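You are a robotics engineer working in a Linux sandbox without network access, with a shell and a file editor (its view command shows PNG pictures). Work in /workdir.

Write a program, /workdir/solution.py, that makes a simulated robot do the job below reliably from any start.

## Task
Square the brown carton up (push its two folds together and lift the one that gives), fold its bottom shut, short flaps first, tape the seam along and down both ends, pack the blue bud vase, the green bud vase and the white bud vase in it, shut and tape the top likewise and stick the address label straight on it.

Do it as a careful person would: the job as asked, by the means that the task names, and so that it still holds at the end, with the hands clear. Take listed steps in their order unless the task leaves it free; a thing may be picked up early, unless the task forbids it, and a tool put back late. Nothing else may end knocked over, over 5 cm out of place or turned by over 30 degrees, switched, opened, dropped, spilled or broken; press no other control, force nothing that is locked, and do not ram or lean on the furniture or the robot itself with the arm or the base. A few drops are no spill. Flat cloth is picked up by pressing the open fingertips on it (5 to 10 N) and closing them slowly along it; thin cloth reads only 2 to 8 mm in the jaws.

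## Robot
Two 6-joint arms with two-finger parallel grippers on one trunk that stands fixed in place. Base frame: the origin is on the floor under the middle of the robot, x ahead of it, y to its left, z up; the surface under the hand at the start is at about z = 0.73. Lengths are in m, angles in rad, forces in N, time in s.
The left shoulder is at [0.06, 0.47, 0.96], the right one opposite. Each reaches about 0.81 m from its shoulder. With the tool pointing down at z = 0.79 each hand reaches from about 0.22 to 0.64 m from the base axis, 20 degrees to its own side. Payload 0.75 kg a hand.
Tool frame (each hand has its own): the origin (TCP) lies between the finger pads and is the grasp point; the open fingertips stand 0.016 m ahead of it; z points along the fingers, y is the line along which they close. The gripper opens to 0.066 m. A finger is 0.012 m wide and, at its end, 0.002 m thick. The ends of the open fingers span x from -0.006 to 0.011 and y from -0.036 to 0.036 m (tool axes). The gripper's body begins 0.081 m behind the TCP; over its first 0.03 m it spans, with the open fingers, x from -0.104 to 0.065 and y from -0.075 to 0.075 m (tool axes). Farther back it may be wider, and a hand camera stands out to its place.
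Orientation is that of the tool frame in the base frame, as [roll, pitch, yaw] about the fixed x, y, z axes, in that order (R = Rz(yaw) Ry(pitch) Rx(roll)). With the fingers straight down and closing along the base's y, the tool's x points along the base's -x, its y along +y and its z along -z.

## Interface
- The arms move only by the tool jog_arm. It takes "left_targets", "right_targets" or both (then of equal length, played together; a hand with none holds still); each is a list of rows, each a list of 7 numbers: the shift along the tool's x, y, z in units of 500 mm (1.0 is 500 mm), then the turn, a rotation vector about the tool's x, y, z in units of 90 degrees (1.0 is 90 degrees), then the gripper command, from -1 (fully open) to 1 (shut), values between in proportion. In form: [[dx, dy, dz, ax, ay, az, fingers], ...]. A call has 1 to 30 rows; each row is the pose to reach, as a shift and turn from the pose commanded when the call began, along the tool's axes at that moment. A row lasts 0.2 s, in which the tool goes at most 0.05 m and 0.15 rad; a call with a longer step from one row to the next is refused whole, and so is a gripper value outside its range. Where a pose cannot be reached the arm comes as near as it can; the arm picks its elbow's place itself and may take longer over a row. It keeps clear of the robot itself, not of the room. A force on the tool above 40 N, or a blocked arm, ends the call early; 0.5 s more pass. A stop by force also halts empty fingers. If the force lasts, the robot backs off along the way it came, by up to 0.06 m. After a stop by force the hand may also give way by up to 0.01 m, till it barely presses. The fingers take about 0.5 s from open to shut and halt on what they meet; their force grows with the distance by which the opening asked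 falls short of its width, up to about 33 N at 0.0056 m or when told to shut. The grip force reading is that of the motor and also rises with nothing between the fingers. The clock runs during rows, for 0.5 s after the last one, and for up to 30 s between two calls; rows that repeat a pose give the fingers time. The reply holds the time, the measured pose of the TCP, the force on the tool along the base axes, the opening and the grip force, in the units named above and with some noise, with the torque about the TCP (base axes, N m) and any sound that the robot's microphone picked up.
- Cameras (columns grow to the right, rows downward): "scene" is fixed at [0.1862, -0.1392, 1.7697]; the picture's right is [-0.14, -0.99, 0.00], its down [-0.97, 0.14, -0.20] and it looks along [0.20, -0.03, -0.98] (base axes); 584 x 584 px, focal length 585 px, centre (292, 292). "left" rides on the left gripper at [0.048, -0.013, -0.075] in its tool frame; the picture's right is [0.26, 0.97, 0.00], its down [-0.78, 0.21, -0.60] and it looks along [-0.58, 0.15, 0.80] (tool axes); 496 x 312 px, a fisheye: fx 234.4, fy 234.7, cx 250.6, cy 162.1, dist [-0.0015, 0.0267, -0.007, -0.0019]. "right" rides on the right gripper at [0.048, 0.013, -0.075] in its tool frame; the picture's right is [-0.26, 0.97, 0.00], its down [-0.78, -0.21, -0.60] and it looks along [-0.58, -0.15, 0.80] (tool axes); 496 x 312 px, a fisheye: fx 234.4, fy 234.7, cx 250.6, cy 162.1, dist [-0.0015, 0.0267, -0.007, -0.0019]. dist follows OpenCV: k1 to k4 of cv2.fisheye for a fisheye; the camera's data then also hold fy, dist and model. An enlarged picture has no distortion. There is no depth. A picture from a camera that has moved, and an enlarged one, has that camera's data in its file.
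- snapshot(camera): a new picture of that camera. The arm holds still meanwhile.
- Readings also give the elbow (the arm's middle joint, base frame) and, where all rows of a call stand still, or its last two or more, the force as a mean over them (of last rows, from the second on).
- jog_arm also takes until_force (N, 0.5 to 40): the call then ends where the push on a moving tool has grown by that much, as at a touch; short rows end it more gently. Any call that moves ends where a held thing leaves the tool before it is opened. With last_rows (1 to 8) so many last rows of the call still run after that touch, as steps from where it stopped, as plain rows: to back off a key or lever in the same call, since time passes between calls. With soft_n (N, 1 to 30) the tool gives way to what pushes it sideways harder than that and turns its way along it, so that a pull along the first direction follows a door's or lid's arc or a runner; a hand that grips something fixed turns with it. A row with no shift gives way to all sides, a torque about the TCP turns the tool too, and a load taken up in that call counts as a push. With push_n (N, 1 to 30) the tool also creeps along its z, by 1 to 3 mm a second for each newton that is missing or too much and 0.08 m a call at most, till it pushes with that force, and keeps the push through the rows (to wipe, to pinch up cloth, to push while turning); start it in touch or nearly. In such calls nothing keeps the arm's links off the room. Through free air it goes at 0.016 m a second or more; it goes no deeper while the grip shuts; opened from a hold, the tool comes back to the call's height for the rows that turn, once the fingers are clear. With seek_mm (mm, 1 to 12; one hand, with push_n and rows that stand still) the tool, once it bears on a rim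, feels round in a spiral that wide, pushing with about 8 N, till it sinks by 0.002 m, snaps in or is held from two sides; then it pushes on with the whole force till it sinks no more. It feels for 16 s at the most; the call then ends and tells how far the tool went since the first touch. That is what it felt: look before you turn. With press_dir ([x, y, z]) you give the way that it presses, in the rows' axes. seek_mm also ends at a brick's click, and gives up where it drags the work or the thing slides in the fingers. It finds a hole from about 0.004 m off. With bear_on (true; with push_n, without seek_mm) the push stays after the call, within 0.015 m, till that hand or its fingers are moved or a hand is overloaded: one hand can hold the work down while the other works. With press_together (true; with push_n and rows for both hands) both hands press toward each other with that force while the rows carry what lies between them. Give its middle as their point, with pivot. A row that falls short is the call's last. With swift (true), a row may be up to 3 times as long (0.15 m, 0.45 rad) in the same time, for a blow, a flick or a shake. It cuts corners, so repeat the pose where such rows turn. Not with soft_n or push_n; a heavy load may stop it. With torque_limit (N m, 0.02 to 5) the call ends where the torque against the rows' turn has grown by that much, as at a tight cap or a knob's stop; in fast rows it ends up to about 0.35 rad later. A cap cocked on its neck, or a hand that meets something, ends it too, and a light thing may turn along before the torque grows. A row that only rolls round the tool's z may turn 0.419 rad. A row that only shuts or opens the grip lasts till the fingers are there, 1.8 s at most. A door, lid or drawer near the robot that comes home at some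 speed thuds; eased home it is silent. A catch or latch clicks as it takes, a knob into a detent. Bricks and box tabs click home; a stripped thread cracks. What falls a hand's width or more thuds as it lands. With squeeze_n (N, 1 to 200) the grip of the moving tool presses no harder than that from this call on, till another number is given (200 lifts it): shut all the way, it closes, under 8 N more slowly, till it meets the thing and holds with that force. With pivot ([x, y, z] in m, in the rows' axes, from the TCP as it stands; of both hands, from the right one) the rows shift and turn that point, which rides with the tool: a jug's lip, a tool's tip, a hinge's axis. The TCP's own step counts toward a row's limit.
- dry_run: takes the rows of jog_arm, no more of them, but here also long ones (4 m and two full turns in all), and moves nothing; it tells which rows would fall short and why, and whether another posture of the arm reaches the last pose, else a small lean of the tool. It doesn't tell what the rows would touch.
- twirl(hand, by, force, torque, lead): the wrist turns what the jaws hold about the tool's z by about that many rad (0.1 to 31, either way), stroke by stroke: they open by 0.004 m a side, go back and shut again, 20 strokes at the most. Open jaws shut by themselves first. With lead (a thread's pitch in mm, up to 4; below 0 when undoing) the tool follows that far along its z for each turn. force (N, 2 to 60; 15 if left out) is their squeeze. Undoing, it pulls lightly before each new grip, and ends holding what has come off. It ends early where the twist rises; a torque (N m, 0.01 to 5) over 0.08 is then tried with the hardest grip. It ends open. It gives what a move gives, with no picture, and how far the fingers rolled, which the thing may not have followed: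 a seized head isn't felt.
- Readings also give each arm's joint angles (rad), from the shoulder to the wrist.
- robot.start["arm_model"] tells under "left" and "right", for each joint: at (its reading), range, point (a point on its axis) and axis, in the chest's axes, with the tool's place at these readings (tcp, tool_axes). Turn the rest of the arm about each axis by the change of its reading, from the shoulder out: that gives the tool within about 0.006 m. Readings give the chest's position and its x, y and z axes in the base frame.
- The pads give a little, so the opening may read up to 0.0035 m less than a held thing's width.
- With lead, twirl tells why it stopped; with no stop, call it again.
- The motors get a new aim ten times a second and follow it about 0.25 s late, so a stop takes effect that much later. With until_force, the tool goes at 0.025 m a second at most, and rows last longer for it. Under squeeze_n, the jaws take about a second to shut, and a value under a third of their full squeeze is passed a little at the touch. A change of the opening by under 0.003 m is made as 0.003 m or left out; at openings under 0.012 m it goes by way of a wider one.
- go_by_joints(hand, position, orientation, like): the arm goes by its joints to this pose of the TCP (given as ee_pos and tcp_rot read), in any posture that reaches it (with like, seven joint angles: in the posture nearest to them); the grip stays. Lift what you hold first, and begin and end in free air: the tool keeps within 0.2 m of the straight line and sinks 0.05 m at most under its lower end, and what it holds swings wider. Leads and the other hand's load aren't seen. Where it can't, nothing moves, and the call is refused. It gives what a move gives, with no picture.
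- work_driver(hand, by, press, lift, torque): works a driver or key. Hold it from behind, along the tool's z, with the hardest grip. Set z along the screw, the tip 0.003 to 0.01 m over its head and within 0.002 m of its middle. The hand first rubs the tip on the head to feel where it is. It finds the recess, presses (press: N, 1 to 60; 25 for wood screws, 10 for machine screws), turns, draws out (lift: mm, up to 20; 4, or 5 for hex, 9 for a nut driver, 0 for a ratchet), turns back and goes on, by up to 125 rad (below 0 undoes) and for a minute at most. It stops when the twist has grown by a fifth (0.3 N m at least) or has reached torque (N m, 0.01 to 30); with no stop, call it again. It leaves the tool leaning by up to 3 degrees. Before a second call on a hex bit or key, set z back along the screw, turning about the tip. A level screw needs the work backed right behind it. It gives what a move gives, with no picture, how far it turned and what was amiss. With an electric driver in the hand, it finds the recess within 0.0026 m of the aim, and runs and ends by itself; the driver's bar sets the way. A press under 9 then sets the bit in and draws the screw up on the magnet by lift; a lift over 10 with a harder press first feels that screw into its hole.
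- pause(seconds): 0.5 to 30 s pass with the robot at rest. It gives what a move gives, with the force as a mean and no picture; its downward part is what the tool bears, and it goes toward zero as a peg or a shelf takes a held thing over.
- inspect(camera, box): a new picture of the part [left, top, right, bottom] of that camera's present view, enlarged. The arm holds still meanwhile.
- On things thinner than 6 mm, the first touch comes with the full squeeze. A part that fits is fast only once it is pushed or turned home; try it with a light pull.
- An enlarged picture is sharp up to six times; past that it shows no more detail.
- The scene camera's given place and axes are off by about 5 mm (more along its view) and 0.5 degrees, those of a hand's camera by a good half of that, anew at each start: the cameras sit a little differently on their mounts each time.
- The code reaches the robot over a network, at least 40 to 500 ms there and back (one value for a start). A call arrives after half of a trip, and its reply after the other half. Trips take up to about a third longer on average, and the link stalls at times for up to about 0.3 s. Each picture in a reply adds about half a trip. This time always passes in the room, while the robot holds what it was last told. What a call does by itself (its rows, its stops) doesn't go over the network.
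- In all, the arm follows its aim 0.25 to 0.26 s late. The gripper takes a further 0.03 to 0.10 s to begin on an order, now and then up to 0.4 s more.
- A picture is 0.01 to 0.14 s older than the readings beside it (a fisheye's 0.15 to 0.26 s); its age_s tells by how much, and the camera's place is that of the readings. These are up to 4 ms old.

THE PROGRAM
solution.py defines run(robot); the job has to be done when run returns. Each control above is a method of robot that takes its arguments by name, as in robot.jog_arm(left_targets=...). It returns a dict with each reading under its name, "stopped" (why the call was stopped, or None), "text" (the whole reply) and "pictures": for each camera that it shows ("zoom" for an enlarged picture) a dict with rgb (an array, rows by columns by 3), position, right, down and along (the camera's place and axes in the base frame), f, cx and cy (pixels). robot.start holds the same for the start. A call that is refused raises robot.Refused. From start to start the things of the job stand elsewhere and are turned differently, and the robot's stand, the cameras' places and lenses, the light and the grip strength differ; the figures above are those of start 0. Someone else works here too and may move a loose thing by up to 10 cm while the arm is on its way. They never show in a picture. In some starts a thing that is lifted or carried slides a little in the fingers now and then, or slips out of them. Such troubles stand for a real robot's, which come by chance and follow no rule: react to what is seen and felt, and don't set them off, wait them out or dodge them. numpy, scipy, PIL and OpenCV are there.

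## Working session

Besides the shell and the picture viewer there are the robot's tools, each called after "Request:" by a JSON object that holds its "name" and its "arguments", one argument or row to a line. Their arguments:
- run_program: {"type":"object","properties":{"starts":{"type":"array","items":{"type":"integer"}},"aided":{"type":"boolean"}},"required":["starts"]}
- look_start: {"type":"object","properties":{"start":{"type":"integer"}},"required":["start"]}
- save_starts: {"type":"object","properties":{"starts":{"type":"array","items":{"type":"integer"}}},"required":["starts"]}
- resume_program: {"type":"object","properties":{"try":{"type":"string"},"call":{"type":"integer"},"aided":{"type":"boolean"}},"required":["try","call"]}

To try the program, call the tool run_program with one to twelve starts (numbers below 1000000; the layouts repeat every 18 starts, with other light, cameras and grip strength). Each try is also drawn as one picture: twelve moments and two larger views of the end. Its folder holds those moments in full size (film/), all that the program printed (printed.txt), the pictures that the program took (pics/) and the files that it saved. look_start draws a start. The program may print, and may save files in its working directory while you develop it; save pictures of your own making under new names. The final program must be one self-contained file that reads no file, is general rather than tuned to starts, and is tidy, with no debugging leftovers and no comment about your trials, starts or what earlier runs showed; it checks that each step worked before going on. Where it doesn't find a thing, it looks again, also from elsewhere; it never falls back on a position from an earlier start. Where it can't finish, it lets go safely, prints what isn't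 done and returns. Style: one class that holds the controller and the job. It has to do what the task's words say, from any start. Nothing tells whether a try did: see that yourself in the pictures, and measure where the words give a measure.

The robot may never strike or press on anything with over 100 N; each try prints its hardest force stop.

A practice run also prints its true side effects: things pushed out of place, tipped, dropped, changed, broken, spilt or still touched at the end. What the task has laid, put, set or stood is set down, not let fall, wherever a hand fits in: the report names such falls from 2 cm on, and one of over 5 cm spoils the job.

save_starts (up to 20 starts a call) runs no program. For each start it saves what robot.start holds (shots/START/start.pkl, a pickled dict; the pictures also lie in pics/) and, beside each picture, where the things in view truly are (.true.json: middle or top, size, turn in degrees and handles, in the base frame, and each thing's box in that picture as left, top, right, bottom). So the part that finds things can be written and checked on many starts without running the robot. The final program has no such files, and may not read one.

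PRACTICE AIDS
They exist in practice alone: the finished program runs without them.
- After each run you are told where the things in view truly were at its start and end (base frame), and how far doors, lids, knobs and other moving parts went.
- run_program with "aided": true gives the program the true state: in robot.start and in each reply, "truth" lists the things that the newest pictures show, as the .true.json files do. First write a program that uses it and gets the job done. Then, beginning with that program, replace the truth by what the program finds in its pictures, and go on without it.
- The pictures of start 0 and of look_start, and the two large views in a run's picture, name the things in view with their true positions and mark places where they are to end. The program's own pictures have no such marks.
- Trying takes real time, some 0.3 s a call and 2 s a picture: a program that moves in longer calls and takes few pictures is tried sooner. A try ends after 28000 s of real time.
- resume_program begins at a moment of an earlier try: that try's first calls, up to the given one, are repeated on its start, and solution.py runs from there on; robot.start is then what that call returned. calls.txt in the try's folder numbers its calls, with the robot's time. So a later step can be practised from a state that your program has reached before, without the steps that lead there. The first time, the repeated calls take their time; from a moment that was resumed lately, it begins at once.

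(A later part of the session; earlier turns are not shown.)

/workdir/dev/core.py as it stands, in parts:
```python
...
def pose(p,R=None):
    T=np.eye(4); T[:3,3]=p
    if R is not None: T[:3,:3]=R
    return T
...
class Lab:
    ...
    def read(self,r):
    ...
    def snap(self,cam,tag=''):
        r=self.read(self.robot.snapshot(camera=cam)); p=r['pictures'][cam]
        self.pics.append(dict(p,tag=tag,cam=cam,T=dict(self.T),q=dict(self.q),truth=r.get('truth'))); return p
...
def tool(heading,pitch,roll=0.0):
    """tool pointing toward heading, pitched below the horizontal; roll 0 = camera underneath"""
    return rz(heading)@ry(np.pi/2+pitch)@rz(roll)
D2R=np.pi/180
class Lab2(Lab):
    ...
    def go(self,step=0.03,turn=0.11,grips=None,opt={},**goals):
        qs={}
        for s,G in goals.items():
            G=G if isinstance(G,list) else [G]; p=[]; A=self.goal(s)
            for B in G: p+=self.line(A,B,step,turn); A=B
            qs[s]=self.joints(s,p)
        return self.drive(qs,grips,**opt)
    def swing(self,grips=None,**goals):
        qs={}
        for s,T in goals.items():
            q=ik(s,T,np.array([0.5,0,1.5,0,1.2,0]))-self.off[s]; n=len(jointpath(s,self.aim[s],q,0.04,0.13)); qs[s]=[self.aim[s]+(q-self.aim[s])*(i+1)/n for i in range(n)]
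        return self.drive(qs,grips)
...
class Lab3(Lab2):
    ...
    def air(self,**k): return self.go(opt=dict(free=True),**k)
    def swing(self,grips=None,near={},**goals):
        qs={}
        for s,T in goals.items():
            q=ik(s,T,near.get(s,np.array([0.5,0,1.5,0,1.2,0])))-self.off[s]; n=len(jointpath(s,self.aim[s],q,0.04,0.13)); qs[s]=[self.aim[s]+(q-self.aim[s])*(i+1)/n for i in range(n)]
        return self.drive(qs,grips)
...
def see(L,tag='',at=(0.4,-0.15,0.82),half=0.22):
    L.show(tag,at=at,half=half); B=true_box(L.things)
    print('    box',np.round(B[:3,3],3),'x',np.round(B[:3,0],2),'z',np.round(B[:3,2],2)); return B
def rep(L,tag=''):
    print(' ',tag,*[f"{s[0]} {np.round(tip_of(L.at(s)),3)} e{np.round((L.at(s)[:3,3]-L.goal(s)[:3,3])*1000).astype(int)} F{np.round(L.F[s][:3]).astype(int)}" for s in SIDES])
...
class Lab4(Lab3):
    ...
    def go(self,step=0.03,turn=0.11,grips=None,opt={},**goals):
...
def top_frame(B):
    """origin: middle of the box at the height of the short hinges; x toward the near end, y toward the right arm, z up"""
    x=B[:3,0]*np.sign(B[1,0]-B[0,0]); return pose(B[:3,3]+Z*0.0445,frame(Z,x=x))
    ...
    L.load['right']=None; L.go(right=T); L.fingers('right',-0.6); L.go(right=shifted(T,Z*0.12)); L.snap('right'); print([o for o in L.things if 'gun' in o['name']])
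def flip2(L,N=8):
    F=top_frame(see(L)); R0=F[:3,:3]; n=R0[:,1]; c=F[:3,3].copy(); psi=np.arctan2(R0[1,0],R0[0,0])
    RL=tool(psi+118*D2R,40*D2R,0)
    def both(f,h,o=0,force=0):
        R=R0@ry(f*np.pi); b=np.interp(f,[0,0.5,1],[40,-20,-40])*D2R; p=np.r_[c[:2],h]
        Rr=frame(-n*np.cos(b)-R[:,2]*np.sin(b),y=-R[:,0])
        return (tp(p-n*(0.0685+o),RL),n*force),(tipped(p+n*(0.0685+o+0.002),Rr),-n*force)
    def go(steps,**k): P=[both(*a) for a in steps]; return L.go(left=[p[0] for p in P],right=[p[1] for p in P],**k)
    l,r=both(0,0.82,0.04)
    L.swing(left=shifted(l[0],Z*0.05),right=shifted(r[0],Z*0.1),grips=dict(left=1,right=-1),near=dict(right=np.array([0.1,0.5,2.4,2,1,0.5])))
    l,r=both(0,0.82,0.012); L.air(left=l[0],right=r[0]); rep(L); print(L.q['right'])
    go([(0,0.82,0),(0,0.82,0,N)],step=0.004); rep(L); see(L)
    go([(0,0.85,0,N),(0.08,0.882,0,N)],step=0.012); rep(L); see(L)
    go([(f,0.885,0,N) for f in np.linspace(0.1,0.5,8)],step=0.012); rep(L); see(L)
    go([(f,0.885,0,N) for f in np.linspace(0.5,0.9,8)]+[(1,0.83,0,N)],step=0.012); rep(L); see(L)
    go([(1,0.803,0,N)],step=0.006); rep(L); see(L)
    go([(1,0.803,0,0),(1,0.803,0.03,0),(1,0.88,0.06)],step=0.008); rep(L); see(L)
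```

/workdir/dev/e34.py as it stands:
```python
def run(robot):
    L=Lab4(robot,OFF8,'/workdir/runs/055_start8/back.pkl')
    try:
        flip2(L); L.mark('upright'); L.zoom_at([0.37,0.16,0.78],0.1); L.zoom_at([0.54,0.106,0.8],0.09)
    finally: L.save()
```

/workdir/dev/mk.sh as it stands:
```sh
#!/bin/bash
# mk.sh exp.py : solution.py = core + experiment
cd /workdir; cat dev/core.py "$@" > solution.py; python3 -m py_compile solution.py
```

Request:
{"name": "resume_program", "arguments": {
  "try": "055_start8",
  "call": 122,
  "aided": true
}}

```text
start 8: the program ran to its end; ended at 250 s after 18 calls; force stops 0; side effects: none; picture: runs/057_start8/film.png
truly, at the start (base frame, m): brown carton middle [0.401, -0.127, 0.732], turned -82.0 degrees; bud vase middle [0.348, 0.215, 0.777], turned 75.0 degrees; brown carton inside top [0.359, -0.133, 0.798], turned -82.0 degrees; bud vase middle [0.331, 0.12, 0.777], turned 75.0 degrees; bud vase middle [0.42, 0.15, 0.777], turned 75.0 degrees; address label middle [0.538, 0.106, 0.805], turned -89.0 degrees; brown carton left wall middle [0.396, -0.092, 0.738], turned to 2.0 degrees (shut 90.0, open 0.0); brown carton front bottom flap middle [0.321, -0.138, 0.732], turned to 0.0 degrees (shut 90.0, open 0.0); brown carton left bottom flap middle [0.319, -0.103, 0.738], turned to 0.0 degrees (shut 90.0, open 0.0); brown carton back wall middle [0.42, -0.255, 0.74], turned to 178.0 degrees (shut 90.0, open 0.0); brown carton back bottom flap middle [0.339, -0.267, 0.74], turned to 0.0 degrees (shut 90.0, open 0.0); brown carton left top flap middle [0.473, -0.081, 0.738], turned to 0.0 degrees (shut 90.0, open 0.0); brown carton front top flap middle [0.482, -0.115, 0.732], turned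 to 0.0 degrees (shut 90.0, open 0.0); vase board middle [0.377, 0.157, 0.736], turned -105.0 degrees; brown carton back top flap middle [0.5, -0.244, 0.74], turned to 0.0 degrees (shut 90.0, open 0.0); label feeder middle [0.57, 0.106, 0.767], turned -89.0 degrees
truly, at the end (base frame, m): brown carton middle [0.345, -0.367, 0.78], turned 155.0 degrees; bud vase middle [0.348, 0.215, 0.777], turned 75.0 degrees; brown carton inside top [0.374, -0.307, 0.738], turned 155.0 degrees; bud vase middle [0.331, 0.12, 0.777], turned 75.0 degrees; bud vase middle [0.42, 0.15, 0.777], turned 75.0 degrees; address label middle [0.538, 0.106, 0.805], turned -89.0 degrees; brown carton front top flap middle [0.357, -0.341, 0.844], turned to 61.0 degrees (shut 90.0, open 0.0); brown carton back top flap middle [0.398, -0.248, 0.861], turned to 6.4 degrees (shut 90.0, open 0.0); brown carton left top flap middle [0.464, -0.35, 0.857], turned to -0.1 degrees (shut 90.0, open 0.0); brown carton right top flap middle [0.28, -0.262, 0.857], turned to 0.1 degrees (shut 90.0, open 0.0); brown carton back wall middle [0.4, -0.245, 0.78], turned to 91.3 degrees (shut 90.0, open 0.0); brown carton left wall middle [0.464, -0.35, 0.78], turned to 88.7 degrees (shut 90.0, open 0.0); brown carton right wall middle [0.28, -0.262, 0.78], turned to 88.7 degrees (shut 90.0, open 0.0); brown carton front bottom flap middle [0.359, -0.337, 0.732], turned to 90.3 degrees (shut 90.0, open 0.0); brown carton back bottom flap middle [0.385, -0.275, 0.732], turned to 90.2 degrees (shut 90.0, open 0.0); brown carton left bottom flap middle [0.434, -0.336, 0.736], turned to 89.9 degrees (shut 90.0, open 0.0)
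truly, parts that move: brown carton left wall turns from 90 (shut) to 0 (open) degrees: 2 at the start, 2 to 88.7 on the way, 88.7 at the end; brown carton front bottom flap turns from 90 (shut) to 0 (open) degrees: 0 at the start, 0 to 90.3 on the way, 90.3 at the end; brown carton left bottom flap turns from 90 (shut) to 0 (open) degrees: 0 at the start, 0 to 90 on the way, 89.9 at the end; brown carton back wall turns from 90 (shut) to 0 (open) degrees: 178 at the start, 91.3 to 178 on the way, 91.3 at the end; brown carton back bottom flap turns from 90 (shut) to 0 (open) degrees: 0 at the start, 0 to 90.3 on the way, 90.2 at the end; brown carton left top flap turns from 90 (shut) to 0 (open) degrees: 0 at the start, -0.1 to 0 on the way, -0.1 at the end; brown carton front top flap turns from 90 (shut) to 0 (open) degrees: 0 at the start, -0.1 to 111.5 on the way, 61 at the end; brown carton back top flap turns from 90 (shut) to 0 (open) degrees: 0 at the start, 0 to 7.1 on the way, 6.4 at the end
[226.1] : brown carton [0.388, -0.254, 0.844] yaw -24.0 tilt 90; bbf=90.3 btf=7.1 bw=91.3 fbf=90.3 lbf=90 ltf=-0 lw=88.7 rbf=90 rw=88.7 red tape gun [0.432, -0.52, 0.759] yaw 14.0 tilt 0;
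    box [ 0.417 -0.194  0.844] x [ 0.91 -0.42 -0.  ] z [-0. -0. -1.]
   l [ 0.452 -0.122  0.825] e[1 1 2] F[-14  17   5] r [ 0.381 -0.269  0.815] e[-1  0 -5] F[-8 -4  6]
[0.215 0.305 2.456 1.791 0.667 0.517]
   l [ 0.456 -0.128  0.821] e[10  6 -2] F[-11  32   5] r [ 0.387 -0.258  0.818] e[ 0  0 -2] F[-11 -16   4]
[232.0] : brown carton [0.39, -0.251, 0.844] yaw -25.0 tilt 90; bbf=90.3 btf=6.5 bw=91.4 fbf=90.3 ftf=-0.1 lbf=90 lw=88.7 rbf=90 rtf=-0 rw=88.7
    box [ 0.419 -0.19   0.844] x [ 0.91 -0.42  0.  ] z [ 0.    0.01 -1.  ]
   l [ 0.458 -0.128  0.883] e[13  6 -2] F[ 8  9 -8] r [ 0.39  -0.258  0.884] e[3 0 2] F[ 7 -9 -9]
[234.1] : brown carton [0.392, -0.25, 0.869] yaw 166.0 tilt 87; bbf=90.3 btf=6.5 bw=91.4 fbf=90.3 ftf=0 lbf=90 lw=88.7 rbf=90 rtf=-0 rw=88.7
    box [ 0.419 -0.189  0.873] x [-0.27  0.06  0.96] z [ 0.87 -0.4   0.27]
   l [ 0.454 -0.131  0.892] e[9 3 4] F[ 8  9 -4] r [ 0.387 -0.26   0.886] e[ 0 -2  0] F[ -9 -12 -11]
[237.9] : brown carton [0.392, -0.255, 0.875] yaw 151.0 tilt 90; bbf=90.3 btf=6.5 bw=91.4 fbf=90.3 ftf=0 lbf=89.9 lw=88.7 rbf=90 rtf=0 rw=88.7
    box [ 0.423 -0.196  0.875] x [-0.73  0.39  0.57] z [ 0.5  -0.26  0.82]
   l [ 0.439 -0.136  0.822] e[ -7  -2 -11] F[1 9 2] r [ 0.391 -0.246  0.843] e[ 4 11 13] F[-3 -5 16]
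[242.8] : brown carton [0.384, -0.265, 0.78] yaw 163.0 tilt 90; bbf=90.2 btf=6.5 bw=91.3 fbf=90.3 ftf=72.1 lbf=89.9 ltf=-0.1 lw=88.7 rtf=0.1 rw=88.7
    box [ 0.403 -0.201  0.78 ] x [-0.96  0.29 -0.  ] z [-0.  0.  1.]
   l [ 0.422 -0.146  0.804] e[-23 -12  -2] F[-11  15   5] r [ 0.39  -0.249  0.809] e[3 8 5] F[-4 -2  9]
[244.6] : brown carton [0.367, -0.315, 0.78] yaw 157.0 tilt 90; bbf=90.2 btf=6.4 bw=91.3 fbf=90.3 ftf=112 lbf=89.9 ltf=-0.1 rbf=89.9 rtf=0.1 rw=88.7
    box [ 0.392 -0.253  0.78 ] x [-0.92  0.39  0.  ] z [0. 0. 1.]
   l [ 0.471 -0.08   0.884] e[0 0 1] F[ 17 -16  -6] r [ 0.362 -0.313  0.879] e[ 1 -1 -1] F[ 0  2 -9]
[248.7] : brown carton [0.345, -0.367, 0.78] yaw 155.0 tilt 90; bbf=90.2 btf=6.4 bw=91.3 fbf=90.3 ftf=61 ltf=-0.1 lw=88.7 rbf=89.9 rtf=0.1 rw=88.7
    box [ 0.372 -0.306  0.78 ] x [-0.91  0.42  0.  ] z [ 0. -0.  1.]
MARK upright 249.8
```

```bash
cd /workdir; python3 - <<'E'
s=open('dev/core.py').read()
i=s.index('def flip2'); b=s[i:]
b=b.replace('0.82,','0.834,').replace('right=-1)','right=0.45)').replace('(0,0.85,0,N),(0.08,0.882,0,N)','(0,0.86,0,N),(0.08,0.892,0,N)').replace('0.885','0.895').replace('0.803','0.79').replace('N=8','N=10')
b=b.replace("    go([(f,0.895,0,N) for f in np.linspace(0.5,0.9,8)]+[(1,0.83,0,N)],step=0.012)","    go([(f,0.895,0,N) for f in np.linspace(0.5,0.9,8)]+[(1,0.86,0,N)],step=0.012)")
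open('dev/core.py','w').write(s[:i]+b)
E
dev/mk.sh dev/e34.py
```

```text
(no output)
```

Request:
{"name": "resume_program", "arguments": {
  "try": "055_start8",
  "call": 122,
  "aided": true
}}

```text
start 8: the program ran to its end; ended at 251 s after 18 calls; force stops 0; side effects: none; picture: runs/058_start8/film.png
truly, at the start (base frame, m): brown carton middle [0.401, -0.127, 0.732], turned -82.0 degrees; bud vase middle [0.348, 0.215, 0.777], turned 75.0 degrees; brown carton inside top [0.359, -0.133, 0.798], turned -82.0 degrees; bud vase middle [0.331, 0.12, 0.777], turned 75.0 degrees; bud vase middle [0.42, 0.15, 0.777], turned 75.0 degrees; address label middle [0.538, 0.106, 0.805], turned -89.0 degrees; brown carton left wall middle [0.396, -0.092, 0.738], turned to 2.0 degrees (shut 90.0, open 0.0); brown carton front bottom flap middle [0.321, -0.138, 0.732], turned to 0.0 degrees (shut 90.0, open 0.0); brown carton left bottom flap middle [0.319, -0.103, 0.738], turned to 0.0 degrees (shut 90.0, open 0.0); brown carton back wall middle [0.42, -0.255, 0.74], turned to 178.0 degrees (shut 90.0, open 0.0); brown carton back bottom flap middle [0.339, -0.267, 0.74], turned to 0.0 degrees (shut 90.0, open 0.0); brown carton left top flap middle [0.473, -0.081, 0.738], turned to 0.0 degrees (shut 90.0, open 0.0); brown carton front top flap middle [0.482, -0.115, 0.732], turned to 0.0 degrees (shut 90.0, open 0.0); vase board middle [0.377, 0.157, 0.736], turned -105.0 degrees; brown carton back top flap middle [0.5, -0.244, 0.74], turned to 0.0 degrees (shut 90.0, open 0.0); label feeder middle [0.57, 0.106, 0.767], turned -89.0 degrees
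truly, at the end (base frame, m): brown carton middle [0.396, -0.254, 0.834], turned 64.0 degrees; bud vase middle [0.348, 0.215, 0.777], turned 75.0 degrees; brown carton inside top [0.387, -0.176, 0.832], turned 64.0 degrees; bud vase middle [0.331, 0.12, 0.777], turned 75.0 degrees; bud vase middle [0.42, 0.15, 0.777], turned 75.0 degrees; address label middle [0.538, 0.106, 0.805], turned -89.0 degrees; brown carton back wall middle [0.454, -0.134, 0.833], turned to 91.3 degrees (shut 90.0, open 0.0); brown carton back bottom flap middle [0.396, -0.143, 0.834], turned to 90.2 degrees (shut 90.0, open 0.0); brown carton front top flap middle [0.469, -0.289, 0.834], turned to -0.1 degrees (shut 90.0, open 0.0); brown carton front bottom flap middle [0.367, -0.203, 0.833], turned to 90.3 degrees (shut 90.0, open 0.0); brown carton back top flap middle [0.526, -0.172, 0.834], turned to 6.5 degrees (shut 90.0, open 0.0); brown carton right bottom flap middle [0.386, -0.173, 0.902], turned to 89.9 degrees (shut 90.0, open 0.0); brown carton right wall middle [0.426, -0.192, 0.935], turned to 88.7 degrees (shut 90.0, open 0.0); brown carton right top flap middle [0.496, -0.225, 0.935], turned to 0.0 degrees (shut 90.0, open 0.0); brown carton left bottom flap middle [0.384, -0.177, 0.765], turned to 89.9 degrees (shut 90.0, open 0.0); brown carton left wall middle [0.424, -0.196, 0.732], turned to 88.7 degrees (shut 90.0, open 0.0)
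truly, parts that move: brown carton left wall turns from 90 (shut) to 0 (open) degrees: 2 at the start, 2 to 88.7 on the way, 88.7 at the end; brown carton front bottom flap turns from 90 (shut) to 0 (open) degrees: 0 at the start, 0 to 90.3 on the way, 90.3 at the end; brown carton left bottom flap turns from 90 (shut) to 0 (open) degrees: 0 at the start, 0 to 90 on the way, 89.9 at the end; brown carton back wall turns from 90 (shut) to 0 (open) degrees: 178 at the start, 91.3 to 178 on the way, 91.3 at the end; brown carton back bottom flap turns from 90 (shut) to 0 (open) degrees: 0 at the start, 0 to 90.3 on the way, 90.2 at the end; brown carton left top flap turns from 90 (shut) to 0 (open) degrees: 0 at the start, 0 to 1.3 on the way, 1.3 at the end; brown carton front top flap turns from 90 (shut) to 0 (open) degrees: 0 at the start, -0.2 to 0 on the way, -0.1 at the end; brown carton back top flap turns from 90 (shut) to 0 (open) degrees: 0 at the start, 0 to 7.1 on the way, 6.5 at the end
[226.1] : brown carton [0.388, -0.254, 0.844] yaw -24.0 tilt 90; bbf=90.3 btf=7.1 bw=91.3 fbf=90.3 lbf=90 ltf=-0 lw=88.7 rbf=90 rw=88.7 red tape gun [0.432, -0.52, 0.759] yaw 14.0 tilt 0;
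    box [ 0.417 -0.194  0.844] x [ 0.91 -0.42 -0.  ] z [-0. -0. -1.]
   l [ 0.451 -0.122  0.839] e[1 1 2] F[-14  17   4] r [ 0.382 -0.268  0.829] e[ 0  0 -5] F[-9 -4  5]
[0.211 0.255 2.449 1.709 0.665 0.611]
   l [ 0.455 -0.129  0.837] e[9 5 0] F[ 2 18  4] r [ 0.385 -0.258  0.83 ] e[-2 -1 -4] F[-16 -17   5]
[232.2] : brown carton [0.389, -0.251, 0.844] yaw -26.0 tilt 89; bbf=90.3 btf=6.5 bw=91.4 fbf=90.3 ftf=-0.2 lbf=90 lw=88.7 rbf=90 rtf=-0 rw=88.7
    box [ 0.42  -0.192  0.845] x [ 0.9  -0.44 -0.  ] z [ 0.    0.01 -1.  ]
   l [ 0.458 -0.127  0.894] e[12  6 -1] F[ 7 14 -8] r [ 0.391 -0.258  0.894] e[4 0 2] F[  6 -12  -8]
[234.1] : brown carton [0.394, -0.251, 0.893] yaw -26.0 tilt 87; bbf=90.3 btf=6.5 bw=91.4 fbf=90.3 ftf=-0.1 lbf=90 lw=88.7 rbf=90 rtf=-0 rw=88.7
    box [ 0.423 -0.191  0.896] x [ 0.79 -0.4   0.46] z [ 0.43 -0.16 -0.89]
   l [ 0.453 -0.131  0.902] e[8 3 4] F[ 9 10 -5] r [ 0.386 -0.26   0.895] e[-1 -2  0] F[-10 -13  -9]
[237.8] : brown carton [0.387, -0.253, 0.894] yaw -49.0 tilt 87; bbf=90.3 btf=6.5 bw=91.4 fbf=90.3 ftf=-0.1 lbf=89.9 lw=88.7 rbf=90 rtf=0 rw=88.7
    box [ 0.419 -0.194  0.899] x [ 0.08 -0.11  0.99] z [ 0.88 -0.47 -0.12]
   l [ 0.452 -0.125  0.846] e[  7   9 -17] F[10 13  0] r [ 0.392 -0.256  0.87 ] e[ 5  1 10] F[ -4 -19   7]
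[242.3] : brown carton [0.394, -0.251, 0.86] yaw 12.0 tilt 97; bbf=90.2 btf=6.5 bw=91.4 fbf=90.3 ftf=-0.1 lbf=89.9 lw=88.7 rbf=89.9 rtf=0 rw=88.7
    box [ 0.422 -0.19   0.854] x [0.19 0.04 0.98] z [ 0.89 -0.43 -0.16]
   l [ 0.455 -0.128  0.797] e[10  6  4] F[-7 30  9] r [ 0.386 -0.258  0.788] e[ 0 -1 -2] F[-16 -18   8]
[245.5] : brown carton [0.396, -0.253, 0.834] yaw 64.0 tilt 91; bbf=90.2 btf=6.5 bw=91.4 fbf=90.3 ftf=-0.1 lbf=89.9 ltf=1.3 lw=88.7 rbf=89.9 rw=88.7
    box [ 0.425 -0.193  0.834] x [0.01 0.01 1.  ] z [ 0.9  -0.43 -0.  ]
   l [ 0.47  -0.08   0.881] e[-1 -1 -2] F[ 10 -10  -6] r [ 0.363 -0.313  0.879] e[ 1 -1 -1] F[ 0  2 -9]
[250.0] : brown carton [0.396, -0.254, 0.834] yaw 64.0 tilt 91; bbf=90.2 btf=6.5 bw=91.3 fbf=90.3 ftf=-0.1 lbf=89.9 lw=88.7 rbf=89.9 rtf=0 rw=88.7
    box [ 0.425 -0.194  0.833] x [0.01 0.02 1.  ] z [ 0.9  -0.43  0.  ]
MARK upright 251.2
```

```bash
cd /workdir; cat >> dev/core.py <<'E'
def wall_tip(P,R): return pose(np.asarray(P)-R@[-0.001,0,0.016],R)
def flip2(L,N=7,y=-0.007,z=0.806):
    F=top_frame(see(L)); R0=F[:3,:3]; t=R0[:,0]; c=(F[:3,3]+y*R0[:,1])[:2]; psi=np.arctan2(R0[1,0],R0[0,0])
    RL=tool(psi-np.pi-12*D2R,48*D2R,0); RR=tool(psi-25*D2R,48*D2R,0)
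    def both(h,o=0,force=0):
        p=np.r_[c,h]; return (wall_tip(p+t*(0.1035+o),RL),-t*force),(wall_tip(p-t*(0.1035+o),RR),t*force)
    def go(steps,**k): P=[both(*a) for a in steps]; return L.go(left=[p[0] for p in P],right=[p[1] for p in P],**k)
    l,r=both(z+0.06,0.04)
    L.swing(left=l[0],right=r[0],grips=dict(left=1,right=1),near=dict(right=np.array([0.3,0.8,1.3,1,1.8,-2]))); print(L.q)
    l,r=both(z+0.01,0.025); L.air(left=l[0],right=r[0]); rep(L)
    l,r=both(z,0.012); L.air(left=l[0],right=r[0]); rep(L)
    go([(z,0),(z,0,N)],step=0.004); rep(L); see(L)
    go([(z+0.025,0,N)],step=0.005); rep(L); see(L)
    go([(z+0.052,0,N)],step=0.003); rep(L); see(L); L.robot.pause(seconds=1); see(L)
    go([(0.819,0,N)],step=0.005); rep(L); see(L)
    go([(0.819,0,0),(0.819,0.03,0),(0.89,0.05)],step=0.008); rep(L); see(L)
E
dev/mk.sh dev/e34.py
```

```text
(no output)
```

Request:
{"name": "resume_program", "arguments": {
  "try": "055_start8",
  "call": 122,
  "aided": true
}}

```text
start 8: the program crashed; ended at 248 s after 15 calls; force stops 0; side effects: parcel right is still touched; parcel left is still touched; parcel left top is still touched; picture: runs/059_start8/film.png
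truly, at the start (base frame, m): brown carton middle [0.401, -0.127, 0.732], turned -82.0 degrees; bud vase middle [0.348, 0.215, 0.777], turned 75.0 degrees; brown carton inside top [0.359, -0.133, 0.798], turned -82.0 degrees; bud vase middle [0.331, 0.12, 0.777], turned 75.0 degrees; bud vase middle [0.42, 0.15, 0.777], turned 75.0 degrees; address label middle [0.538, 0.106, 0.805], turned -89.0 degrees; brown carton left wall middle [0.396, -0.092, 0.738], turned to 2.0 degrees (shut 90.0, open 0.0); brown carton front bottom flap middle [0.321, -0.138, 0.732], turned to 0.0 degrees (shut 90.0, open 0.0); brown carton left bottom flap middle [0.319, -0.103, 0.738], turned to 0.0 degrees (shut 90.0, open 0.0); brown carton back wall middle [0.42, -0.255, 0.74], turned to 178.0 degrees (shut 90.0, open 0.0); brown carton back bottom flap middle [0.339, -0.267, 0.74], turned to 0.0 degrees (shut 90.0, open 0.0); brown carton left top flap middle [0.473, -0.081, 0.738], turned to 0.0 degrees (shut 90.0, open 0.0); brown carton front top flap middle [0.482, -0.115, 0.732], turned to 0.0 degrees (shut 90.0, open 0.0); vase board middle [0.377, 0.157, 0.736], turned -105.0 degrees; brown carton back top flap middle [0.5, -0.244, 0.74], turned to 0.0 degrees (shut 90.0, open 0.0); label feeder middle [0.57, 0.106, 0.767], turned -89.0 degrees
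truly, at the end (base frame, m): brown carton middle [0.455, -0.107, 0.78], turned -26.0 degrees; bud vase middle [0.348, 0.215, 0.777], turned 75.0 degrees; brown carton inside top [0.425, -0.167, 0.738], turned -26.0 degrees; bud vase middle [0.331, 0.12, 0.777], turned 75.0 degrees; bud vase middle [0.42, 0.15, 0.777], turned 75.0 degrees; address label middle [0.538, 0.106, 0.805], turned -89.0 degrees; brown carton left top flap middle [0.336, -0.123, 0.858], turned to 0.0 degrees (shut 90.0, open 0.0); brown carton right top flap middle [0.518, -0.213, 0.857], turned to -0.0 degrees (shut 90.0, open 0.0); brown carton right wall middle [0.518, -0.213, 0.78], turned to 88.7 degrees (shut 90.0, open 0.0); brown carton left wall middle [0.335, -0.122, 0.781], turned to 88.7 degrees (shut 90.0, open 0.0); brown carton right bottom flap middle [0.488, -0.199, 0.736], turned to 89.9 degrees (shut 90.0, open 0.0); brown carton left bottom flap middle [0.365, -0.136, 0.736], turned to 89.9 degrees (shut 90.0, open 0.0); brown carton back top flap middle [0.4, -0.225, 0.861], turned to 6.4 degrees (shut 90.0, open 0.0); brown carton back wall middle [0.398, -0.228, 0.78], turned to 91.4 degrees (shut 90.0, open 0.0); brown carton front top flap middle [0.456, -0.107, 0.862], turned to 0.0 degrees (shut 90.0, open 0.0); brown carton back bottom flap middle [0.413, -0.198, 0.732], turned to 90.3 degrees (shut 90.0, open 0.0)
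truly, parts that move: brown carton left wall turns from 90 (shut) to 0 (open) degrees: 2 at the start, 2 to 88.7 on the way, 88.7 at the end; brown carton front bottom flap turns from 90 (shut) to 0 (open) degrees: 0 at the start, 0 to 90.3 on the way, 90.3 at the end; brown carton left bottom flap turns from 90 (shut) to 0 (open) degrees: 0 at the start, 0 to 90 on the way, 89.9 at the end; brown carton back wall turns from 90 (shut) to 0 (open) degrees: 178 at the start, 91.3 to 178 on the way, 91.4 at the end; brown carton back bottom flap turns from 90 (shut) to 0 (open) degrees: 0 at the start, 0 to 90.3 on the way, 90.3 at the end; brown carton left top flap turns from 90 (shut) to 0 (open) degrees: 0 at the start, 0 to 0 on the way, 0 at the end; brown carton front top flap turns from 90 (shut) to 0 (open) degrees: 0 at the start, 0 to 0 on the way, 0 at the end; brown carton back top flap turns from 90 (shut) to 0 (open) degrees: 0 at the start, 0 to 7.1 on the way, 6.4 at the end
.  ] z [ 0.  0. -1.]
   l [ 0.322 -0.145  0.827] e[-2 -3 -2] F[-8  4 -9] r [ 0.517 -0.233  0.827] e[ 1  0 -1] F[ 3 -4 -7]
[240.8] : brown carton [0.388, -0.267, 0.839] yaw -22.0 tilt 70; bbf=90.3 btf=6.5 bw=91.3 fbf=90.3 lbf=90 ltf=-0 lw=88.7 rbf=90 rtf=-0 rw=88.7
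    box [ 0.413 -0.209  0.861] x [ 0.92 -0.38  0.01] z [ 0.14  0.31 -0.94]
   l [ 0.323 -0.145  0.858] e[-1 -2  2] F[-6 -2 -8] r [ 0.516 -0.233  0.853] e[ 1  0 -2] F[ 3 -4 -9]
[243.5] : brown carton [0.443, -0.137, 0.777] yaw -26.0 tilt 60; bbf=90.3 btf=6.5 bw=91.3 ftf=0 lbf=89.9 ltf=-0 lw=88.7 rbf=90 rtf=-0 rw=88.7
    box [ 0.419 -0.19   0.81 ] x [ 0.9  -0.43 -0.01] z [0.22 0.45 0.87]
[243.5] : brown carton [0.45, -0.122, 0.792] yaw -26.0 tilt 73; bbf=90.3 btf=6.5 bw=91.3 ftf=0 lbf=89.9 ltf=0 lw=88.7 rbf=90 rtf=-0 rw=88.7
    box [ 0.424 -0.181  0.812] x [ 0.9  -0.43 -0.02] z [0.15 0.26 0.95]
   l [ 0.319 -0.143  0.82 ] e[-4 -1  4] F[-8 -1  5] r [ 0.512 -0.234  0.813] e[-3 -1 -3] F[14 -3  5]
[247.5] : brown carton [0.455, -0.107, 0.78] yaw -26.0 tilt 90; bbf=90.3 btf=6.4 bw=91.4 ftf=0 lbf=89.9 ltf=0 lw=88.7 rbf=89.9 rtf=-0 rw=88.7
    box [ 0.427 -0.168  0.78 ] x [ 0.9  -0.44 -0.  ] z [ 0. -0.  1.]
Traceback (most recent call last):
  File "solution.py", line 473, in run
    flip2(L); L.mark('upright'); L.zoom_at([0.37,0.16,0.78],0.1); L.zoom_at([0.54,0.106,0.8],0.09)
    ~~~~~^^^
  File "solution.py", line 469, in flip2
    go([(0.819,0,0),(0.819,0.03,0),(0.89,0.05)],step=0.008); rep(L); see(L)
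    ~~^^^^^^^^^^^^^^^^^^^^^^^^^^^^^^^^^^^^^^^^^^^^^^^^^^^^^
  File "solution.py", line 460, in go
    def go(steps,**k): P=[both(*a) for a in steps]; return L.go(left=[p[0] for p in P],right=[p[1] for p in P],**k)
                                                           ~~~~^^^^^^^^^^^^^^^^^^^^^^^^^^^^^^^^^^^^^^^^^^^^^^^^^^^^
  File "solution.py", line 309, in go
    qs[s]=self.joints(s,p); Fs[s]=f
          ~~~~~~~~~~~^^^^^
  File "solution.py", line 182, in joints
    if n is None or (n-self.off[s]<QMIN).any() or (n-self.off[s]>QMAX).any(): raise RuntimeError(f'{s} cannot reach {T[:3,3]} {n}')
                                                                              ^^^^^^^^^^^^^^^^^^^^^^^^^^^^^^^^^^^^^^^^^^^^^^^^^^^^^
RuntimeError: right cannot reach [ 0.5644 -0.2595  0.8941] None
```

```bash
cd /workdir; python3 - <<'E'
s=open('dev/core.py').read()
i=s.rindex('def flip2'); 
b='''def flip2(L,N=7,y=-0.005,z=0.803):
    F=top_frame(see(L)); R0=F[:3,:3]; t=R0[:,0]; c=(F[:3,3]+y*R0[:,1])[:2]; psi=np.arctan2(R0[1,0],R0[0,0])
    RL=tool(psi-np.pi-12*D2R,48*D2R,0); RR=tool(psi-32*D2R,50*D2R,0)
    def both(h,o=0,force=0,w=0):
        p=np.r_[c,h]+w*R0[:,1]; return (wall_tip(p+t*(0.1035+o),RL),-t*force),(wall_tip(p-t*(0.1035+o),RR),t*force)
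    def go(steps,**k): P=[both(*a) for a in steps]; return L.go(left=[p[0] for p in P],right=[p[1] for p in P],**k)
    l,r=both(z+0.06,0.03)
    L.swing(left=l[0],right=r[0],grips=dict(left=1,right=1),near=dict(right=np.array([0.3,0.8,1.3,1,1.8,-2]))); print(L.q)
    l,r=both(z+0.01,0.022); L.air(left=l[0],right=r[0]); rep(L)
    l,r=both(z,0.012); L.air(left=l[0],right=r[0]); rep(L)
    go([(z,0),(z,0,N)],step=0.004); rep(L); see(L); L.snap('left'); L.snap('right')
    go([(z+0.015,0,N,0.015),(z+0.055,0,N,0.005)],step=0.004); L.read(L.robot.pause(seconds=2)); rep(L); see(L)
    go([(0.845,0,N,-0.01),(0.82,0,N,0.015)],step=0.005); rep(L); see(L)
    go([(0.82,0,0,0.015),(0.82,0.02,0,0.015),(0.9,0.025,0,0.02)],step=0.008); rep(L); see(L)
'''
open('dev/core.py','w').write(s[:i]+b)
E
dev/mk.sh dev/e34.py
```

```text
(no output)
```

Request:
{"name": "resume_program", "arguments": {
  "try": "055_start8",
  "call": 122,
  "aided": true
}}

```text
start 8: the program ran to its end; ended at 254 s after 19 calls; force stops 0; side effects: none; picture: runs/060_start8/film.png
truly, at the start (base frame, m): brown carton middle [0.401, -0.127, 0.732], turned -82.0 degrees; bud vase middle [0.348, 0.215, 0.777], turned 75.0 degrees; brown carton inside top [0.359, -0.133, 0.798], turned -82.0 degrees; bud vase middle [0.331, 0.12, 0.777], turned 75.0 degrees; bud vase middle [0.42, 0.15, 0.777], turned 75.0 degrees; address label middle [0.538, 0.106, 0.805], turned -89.0 degrees; brown carton left wall middle [0.396, -0.092, 0.738], turned to 2.0 degrees (shut 90.0, open 0.0); brown carton front bottom flap middle [0.321, -0.138, 0.732], turned to 0.0 degrees (shut 90.0, open 0.0); brown carton left bottom flap middle [0.319, -0.103, 0.738], turned to 0.0 degrees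 (shut 90.0, open 0.0); brown carton back wall middle [0.42, -0.255, 0.74], turned to 178.0 degrees (shut 90.0, open 0.0); brown carton back bottom flap middle [0.339, -0.267, 0.74], turned to 0.0 degrees (shut 90.0, open 0.0); brown carton left top flap middle [0.473, -0.081, 0.738], turned to 0.0 degrees (shut 90.0, open 0.0); brown carton front top flap middle [0.482, -0.115, 0.732], turned to 0.0 degrees (shut 90.0, open 0.0); vase board middle [0.377, 0.157, 0.736], turned -105.0 degrees; brown carton back top flap middle [0.5, -0.244, 0.74], turned to 0.0 degrees (shut 90.0, open 0.0); label feeder middle [0.57, 0.106, 0.767], turned -89.0 degrees
truly, at the end (base frame, m): brown carton middle [0.448, -0.13, 0.78], turned -25.0 degrees; bud vase middle [0.348, 0.215, 0.777], turned 75.0 degrees; brown carton inside top [0.419, -0.19, 0.738], turned -25.0 degrees; bud vase middle [0.331, 0.12, 0.777], turned 75.0 degrees; bud vase middle [0.42, 0.15, 0.777], turned 75.0 degrees; address label middle [0.538, 0.106, 0.805], turned -89.0 degrees; brown carton right top flap middle [0.513, -0.234, 0.857], turned to 0.0 degrees (shut 90.0, open 0.0); brown carton left top flap middle [0.328, -0.148, 0.857], turned to 0.0 degrees (shut 90.0, open 0.0); brown carton right wall middle [0.513, -0.235, 0.78], turned to 88.7 degrees (shut 90.0, open 0.0); brown carton left wall middle [0.328, -0.148, 0.78], turned to 88.7 degrees (shut 90.0, open 0.0); brown carton back top flap middle [0.395, -0.249, 0.861], turned to 5.9 degrees (shut 90.0, open 0.0); brown carton front top flap middle [0.448, -0.13, 0.861], turned to 0.2 degrees (shut 90.0, open 0.0); brown carton right bottom flap middle [0.482, -0.221, 0.736], turned to 89.9 degrees (shut 90.0, open 0.0); brown carton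 back wall middle [0.393, -0.252, 0.78], turned to 91.3 degrees (shut 90.0, open 0.0); brown carton left bottom flap middle [0.359, -0.161, 0.736], turned to 89.9 degrees (shut 90.0, open 0.0); leaflet middle [0.734, -0.25, 0.863], turned -93.0 degrees
truly, parts that move: brown carton left wall turns from 90 (shut) to 0 (open) degrees: 2 at the start, 2 to 88.7 on the way, 88.7 at the end; brown carton front bottom flap turns from 90 (shut) to 0 (open) degrees: 0 at the start, 0 to 90.3 on the way, 90.3 at the end; brown carton left bottom flap turns from 90 (shut) to 0 (open) degrees: 0 at the start, 0 to 90 on the way, 89.9 at the end; brown carton back wall turns from 90 (shut) to 0 (open) degrees: 178 at the start, 91.3 to 178 on the way, 91.3 at the end; brown carton back bottom flap turns from 90 (shut) to 0 (open) degrees: 0 at the start, 0 to 90.3 on the way, 90.2 at the end; brown carton left top flap turns from 90 (shut) to 0 (open) degrees: 0 at the start, 0 to 0 on the way, 0 at the end; brown carton front top flap turns from 90 (shut) to 0 (open) degrees: 0 at the start, 0 to 0.2 on the way, 0.2 at the end; brown carton back top flap turns from 90 (shut) to 0 (open) degrees: 0 at the start, 0 to 7.1 on the way, 5.9 at the end
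[226.1] : brown carton [0.388, -0.254, 0.844] yaw -24.0 tilt 90; bbf=90.3 btf=7.1 bw=91.3 fbf=90.3 lbf=90 ltf=-0 lw=88.7 rbf=90 rw=88.7 red tape gun [0.432, -0.52, 0.759] yaw 14.0 tilt 0;
    box [ 0.417 -0.194  0.844] x [ 0.91 -0.42 -0.  ] z [-0. -0. -1.]
{'left': array([ 1.339,  0.759,  1.19 , -0.698,  0.688,  1.18 ]), 'right': array([ 0.213,  0.932,  0.883,  0.592,  1.587, -1.993])}
   l [ 0.303 -0.136  0.812] e[ 1 -1  1] F[-5 17  5] r [ 0.532 -0.247  0.805] e[-2 -3 -5] F[6 0 4]
   l [ 0.313 -0.139  0.801] e[1 0 1] F[-4 17  5] r [ 0.525 -0.243  0.798] e[ 0 -3 -3] F[24  6 -5]
   l [ 0.317 -0.148  0.8  ] e[-5 -4  0] F[-15  25   5] r [ 0.513 -0.234  0.803] e[-1  1  3] F[33  2 -6]
[238.8] : brown carton [0.386, -0.263, 0.845] yaw -22.0 tilt 90; bbf=90.3 btf=5.9 bw=91.3 ftf=0.2 lbf=90 ltf=-0 lw=88.7 rbf=90 rtf=-0 rw=88.7
    box [ 0.412 -0.202  0.845] x [ 0.93 -0.37  0.01] z [ 0.01 -0.   -1.  ]
   l [ 0.32  -0.151  0.855] e[-1 -2  0] F[ -3 -15  -6] r [ 0.513 -0.239  0.856] e[1 1 0] F[ 5 -4 -8]
[245.8] : brown carton [0.446, -0.131, 0.795] yaw -26.0 tilt 75; bbf=90.3 btf=5.9 bw=91.3 ftf=0.2 lbf=89.9 ltf=0 lw=88.7 rbf=89.9 rtf=0 rw=88.7
    box [ 0.419 -0.19   0.812] x [ 0.9  -0.43 -0.02] z [0.12 0.22 0.97]
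   l [ 0.315 -0.161  0.82 ] e[-1 -3  2] F[-14  28   4] r [ 0.509 -0.25   0.825] e[ 1 -1  7] F[31  2 -3]
[248.9] : brown carton [0.447, -0.129, 0.78] yaw -25.0 tilt 90; bbf=90.2 btf=5.9 bw=91.4 ftf=0.2 lbf=89.9 ltf=0 lw=88.7 rbf=89.9 rtf=0 rw=88.7
    box [ 0.419 -0.19   0.78 ] x [ 0.91 -0.42 -0.  ] z [ 0. -0.  1.]
   l [ 0.293 -0.154  0.901] e[ 2 -2  4] F[ 1  1 -7] r [ 0.532 -0.263  0.894] e[ 3  1 -3] F[-3  0 -8]
[252.8] : brown carton [0.448, -0.13, 0.78] yaw -25.0 tilt 90; btf=5.9 bw=91.3 ftf=0.2 lbf=89.9 ltf=0 lw=88.7 rbf=89.9 rtf=0 rw=88.7
    box [ 0.42  -0.191  0.78 ] x [ 0.91 -0.42  0.  ] z [0. 0. 1.]
MARK upright 254.1
```

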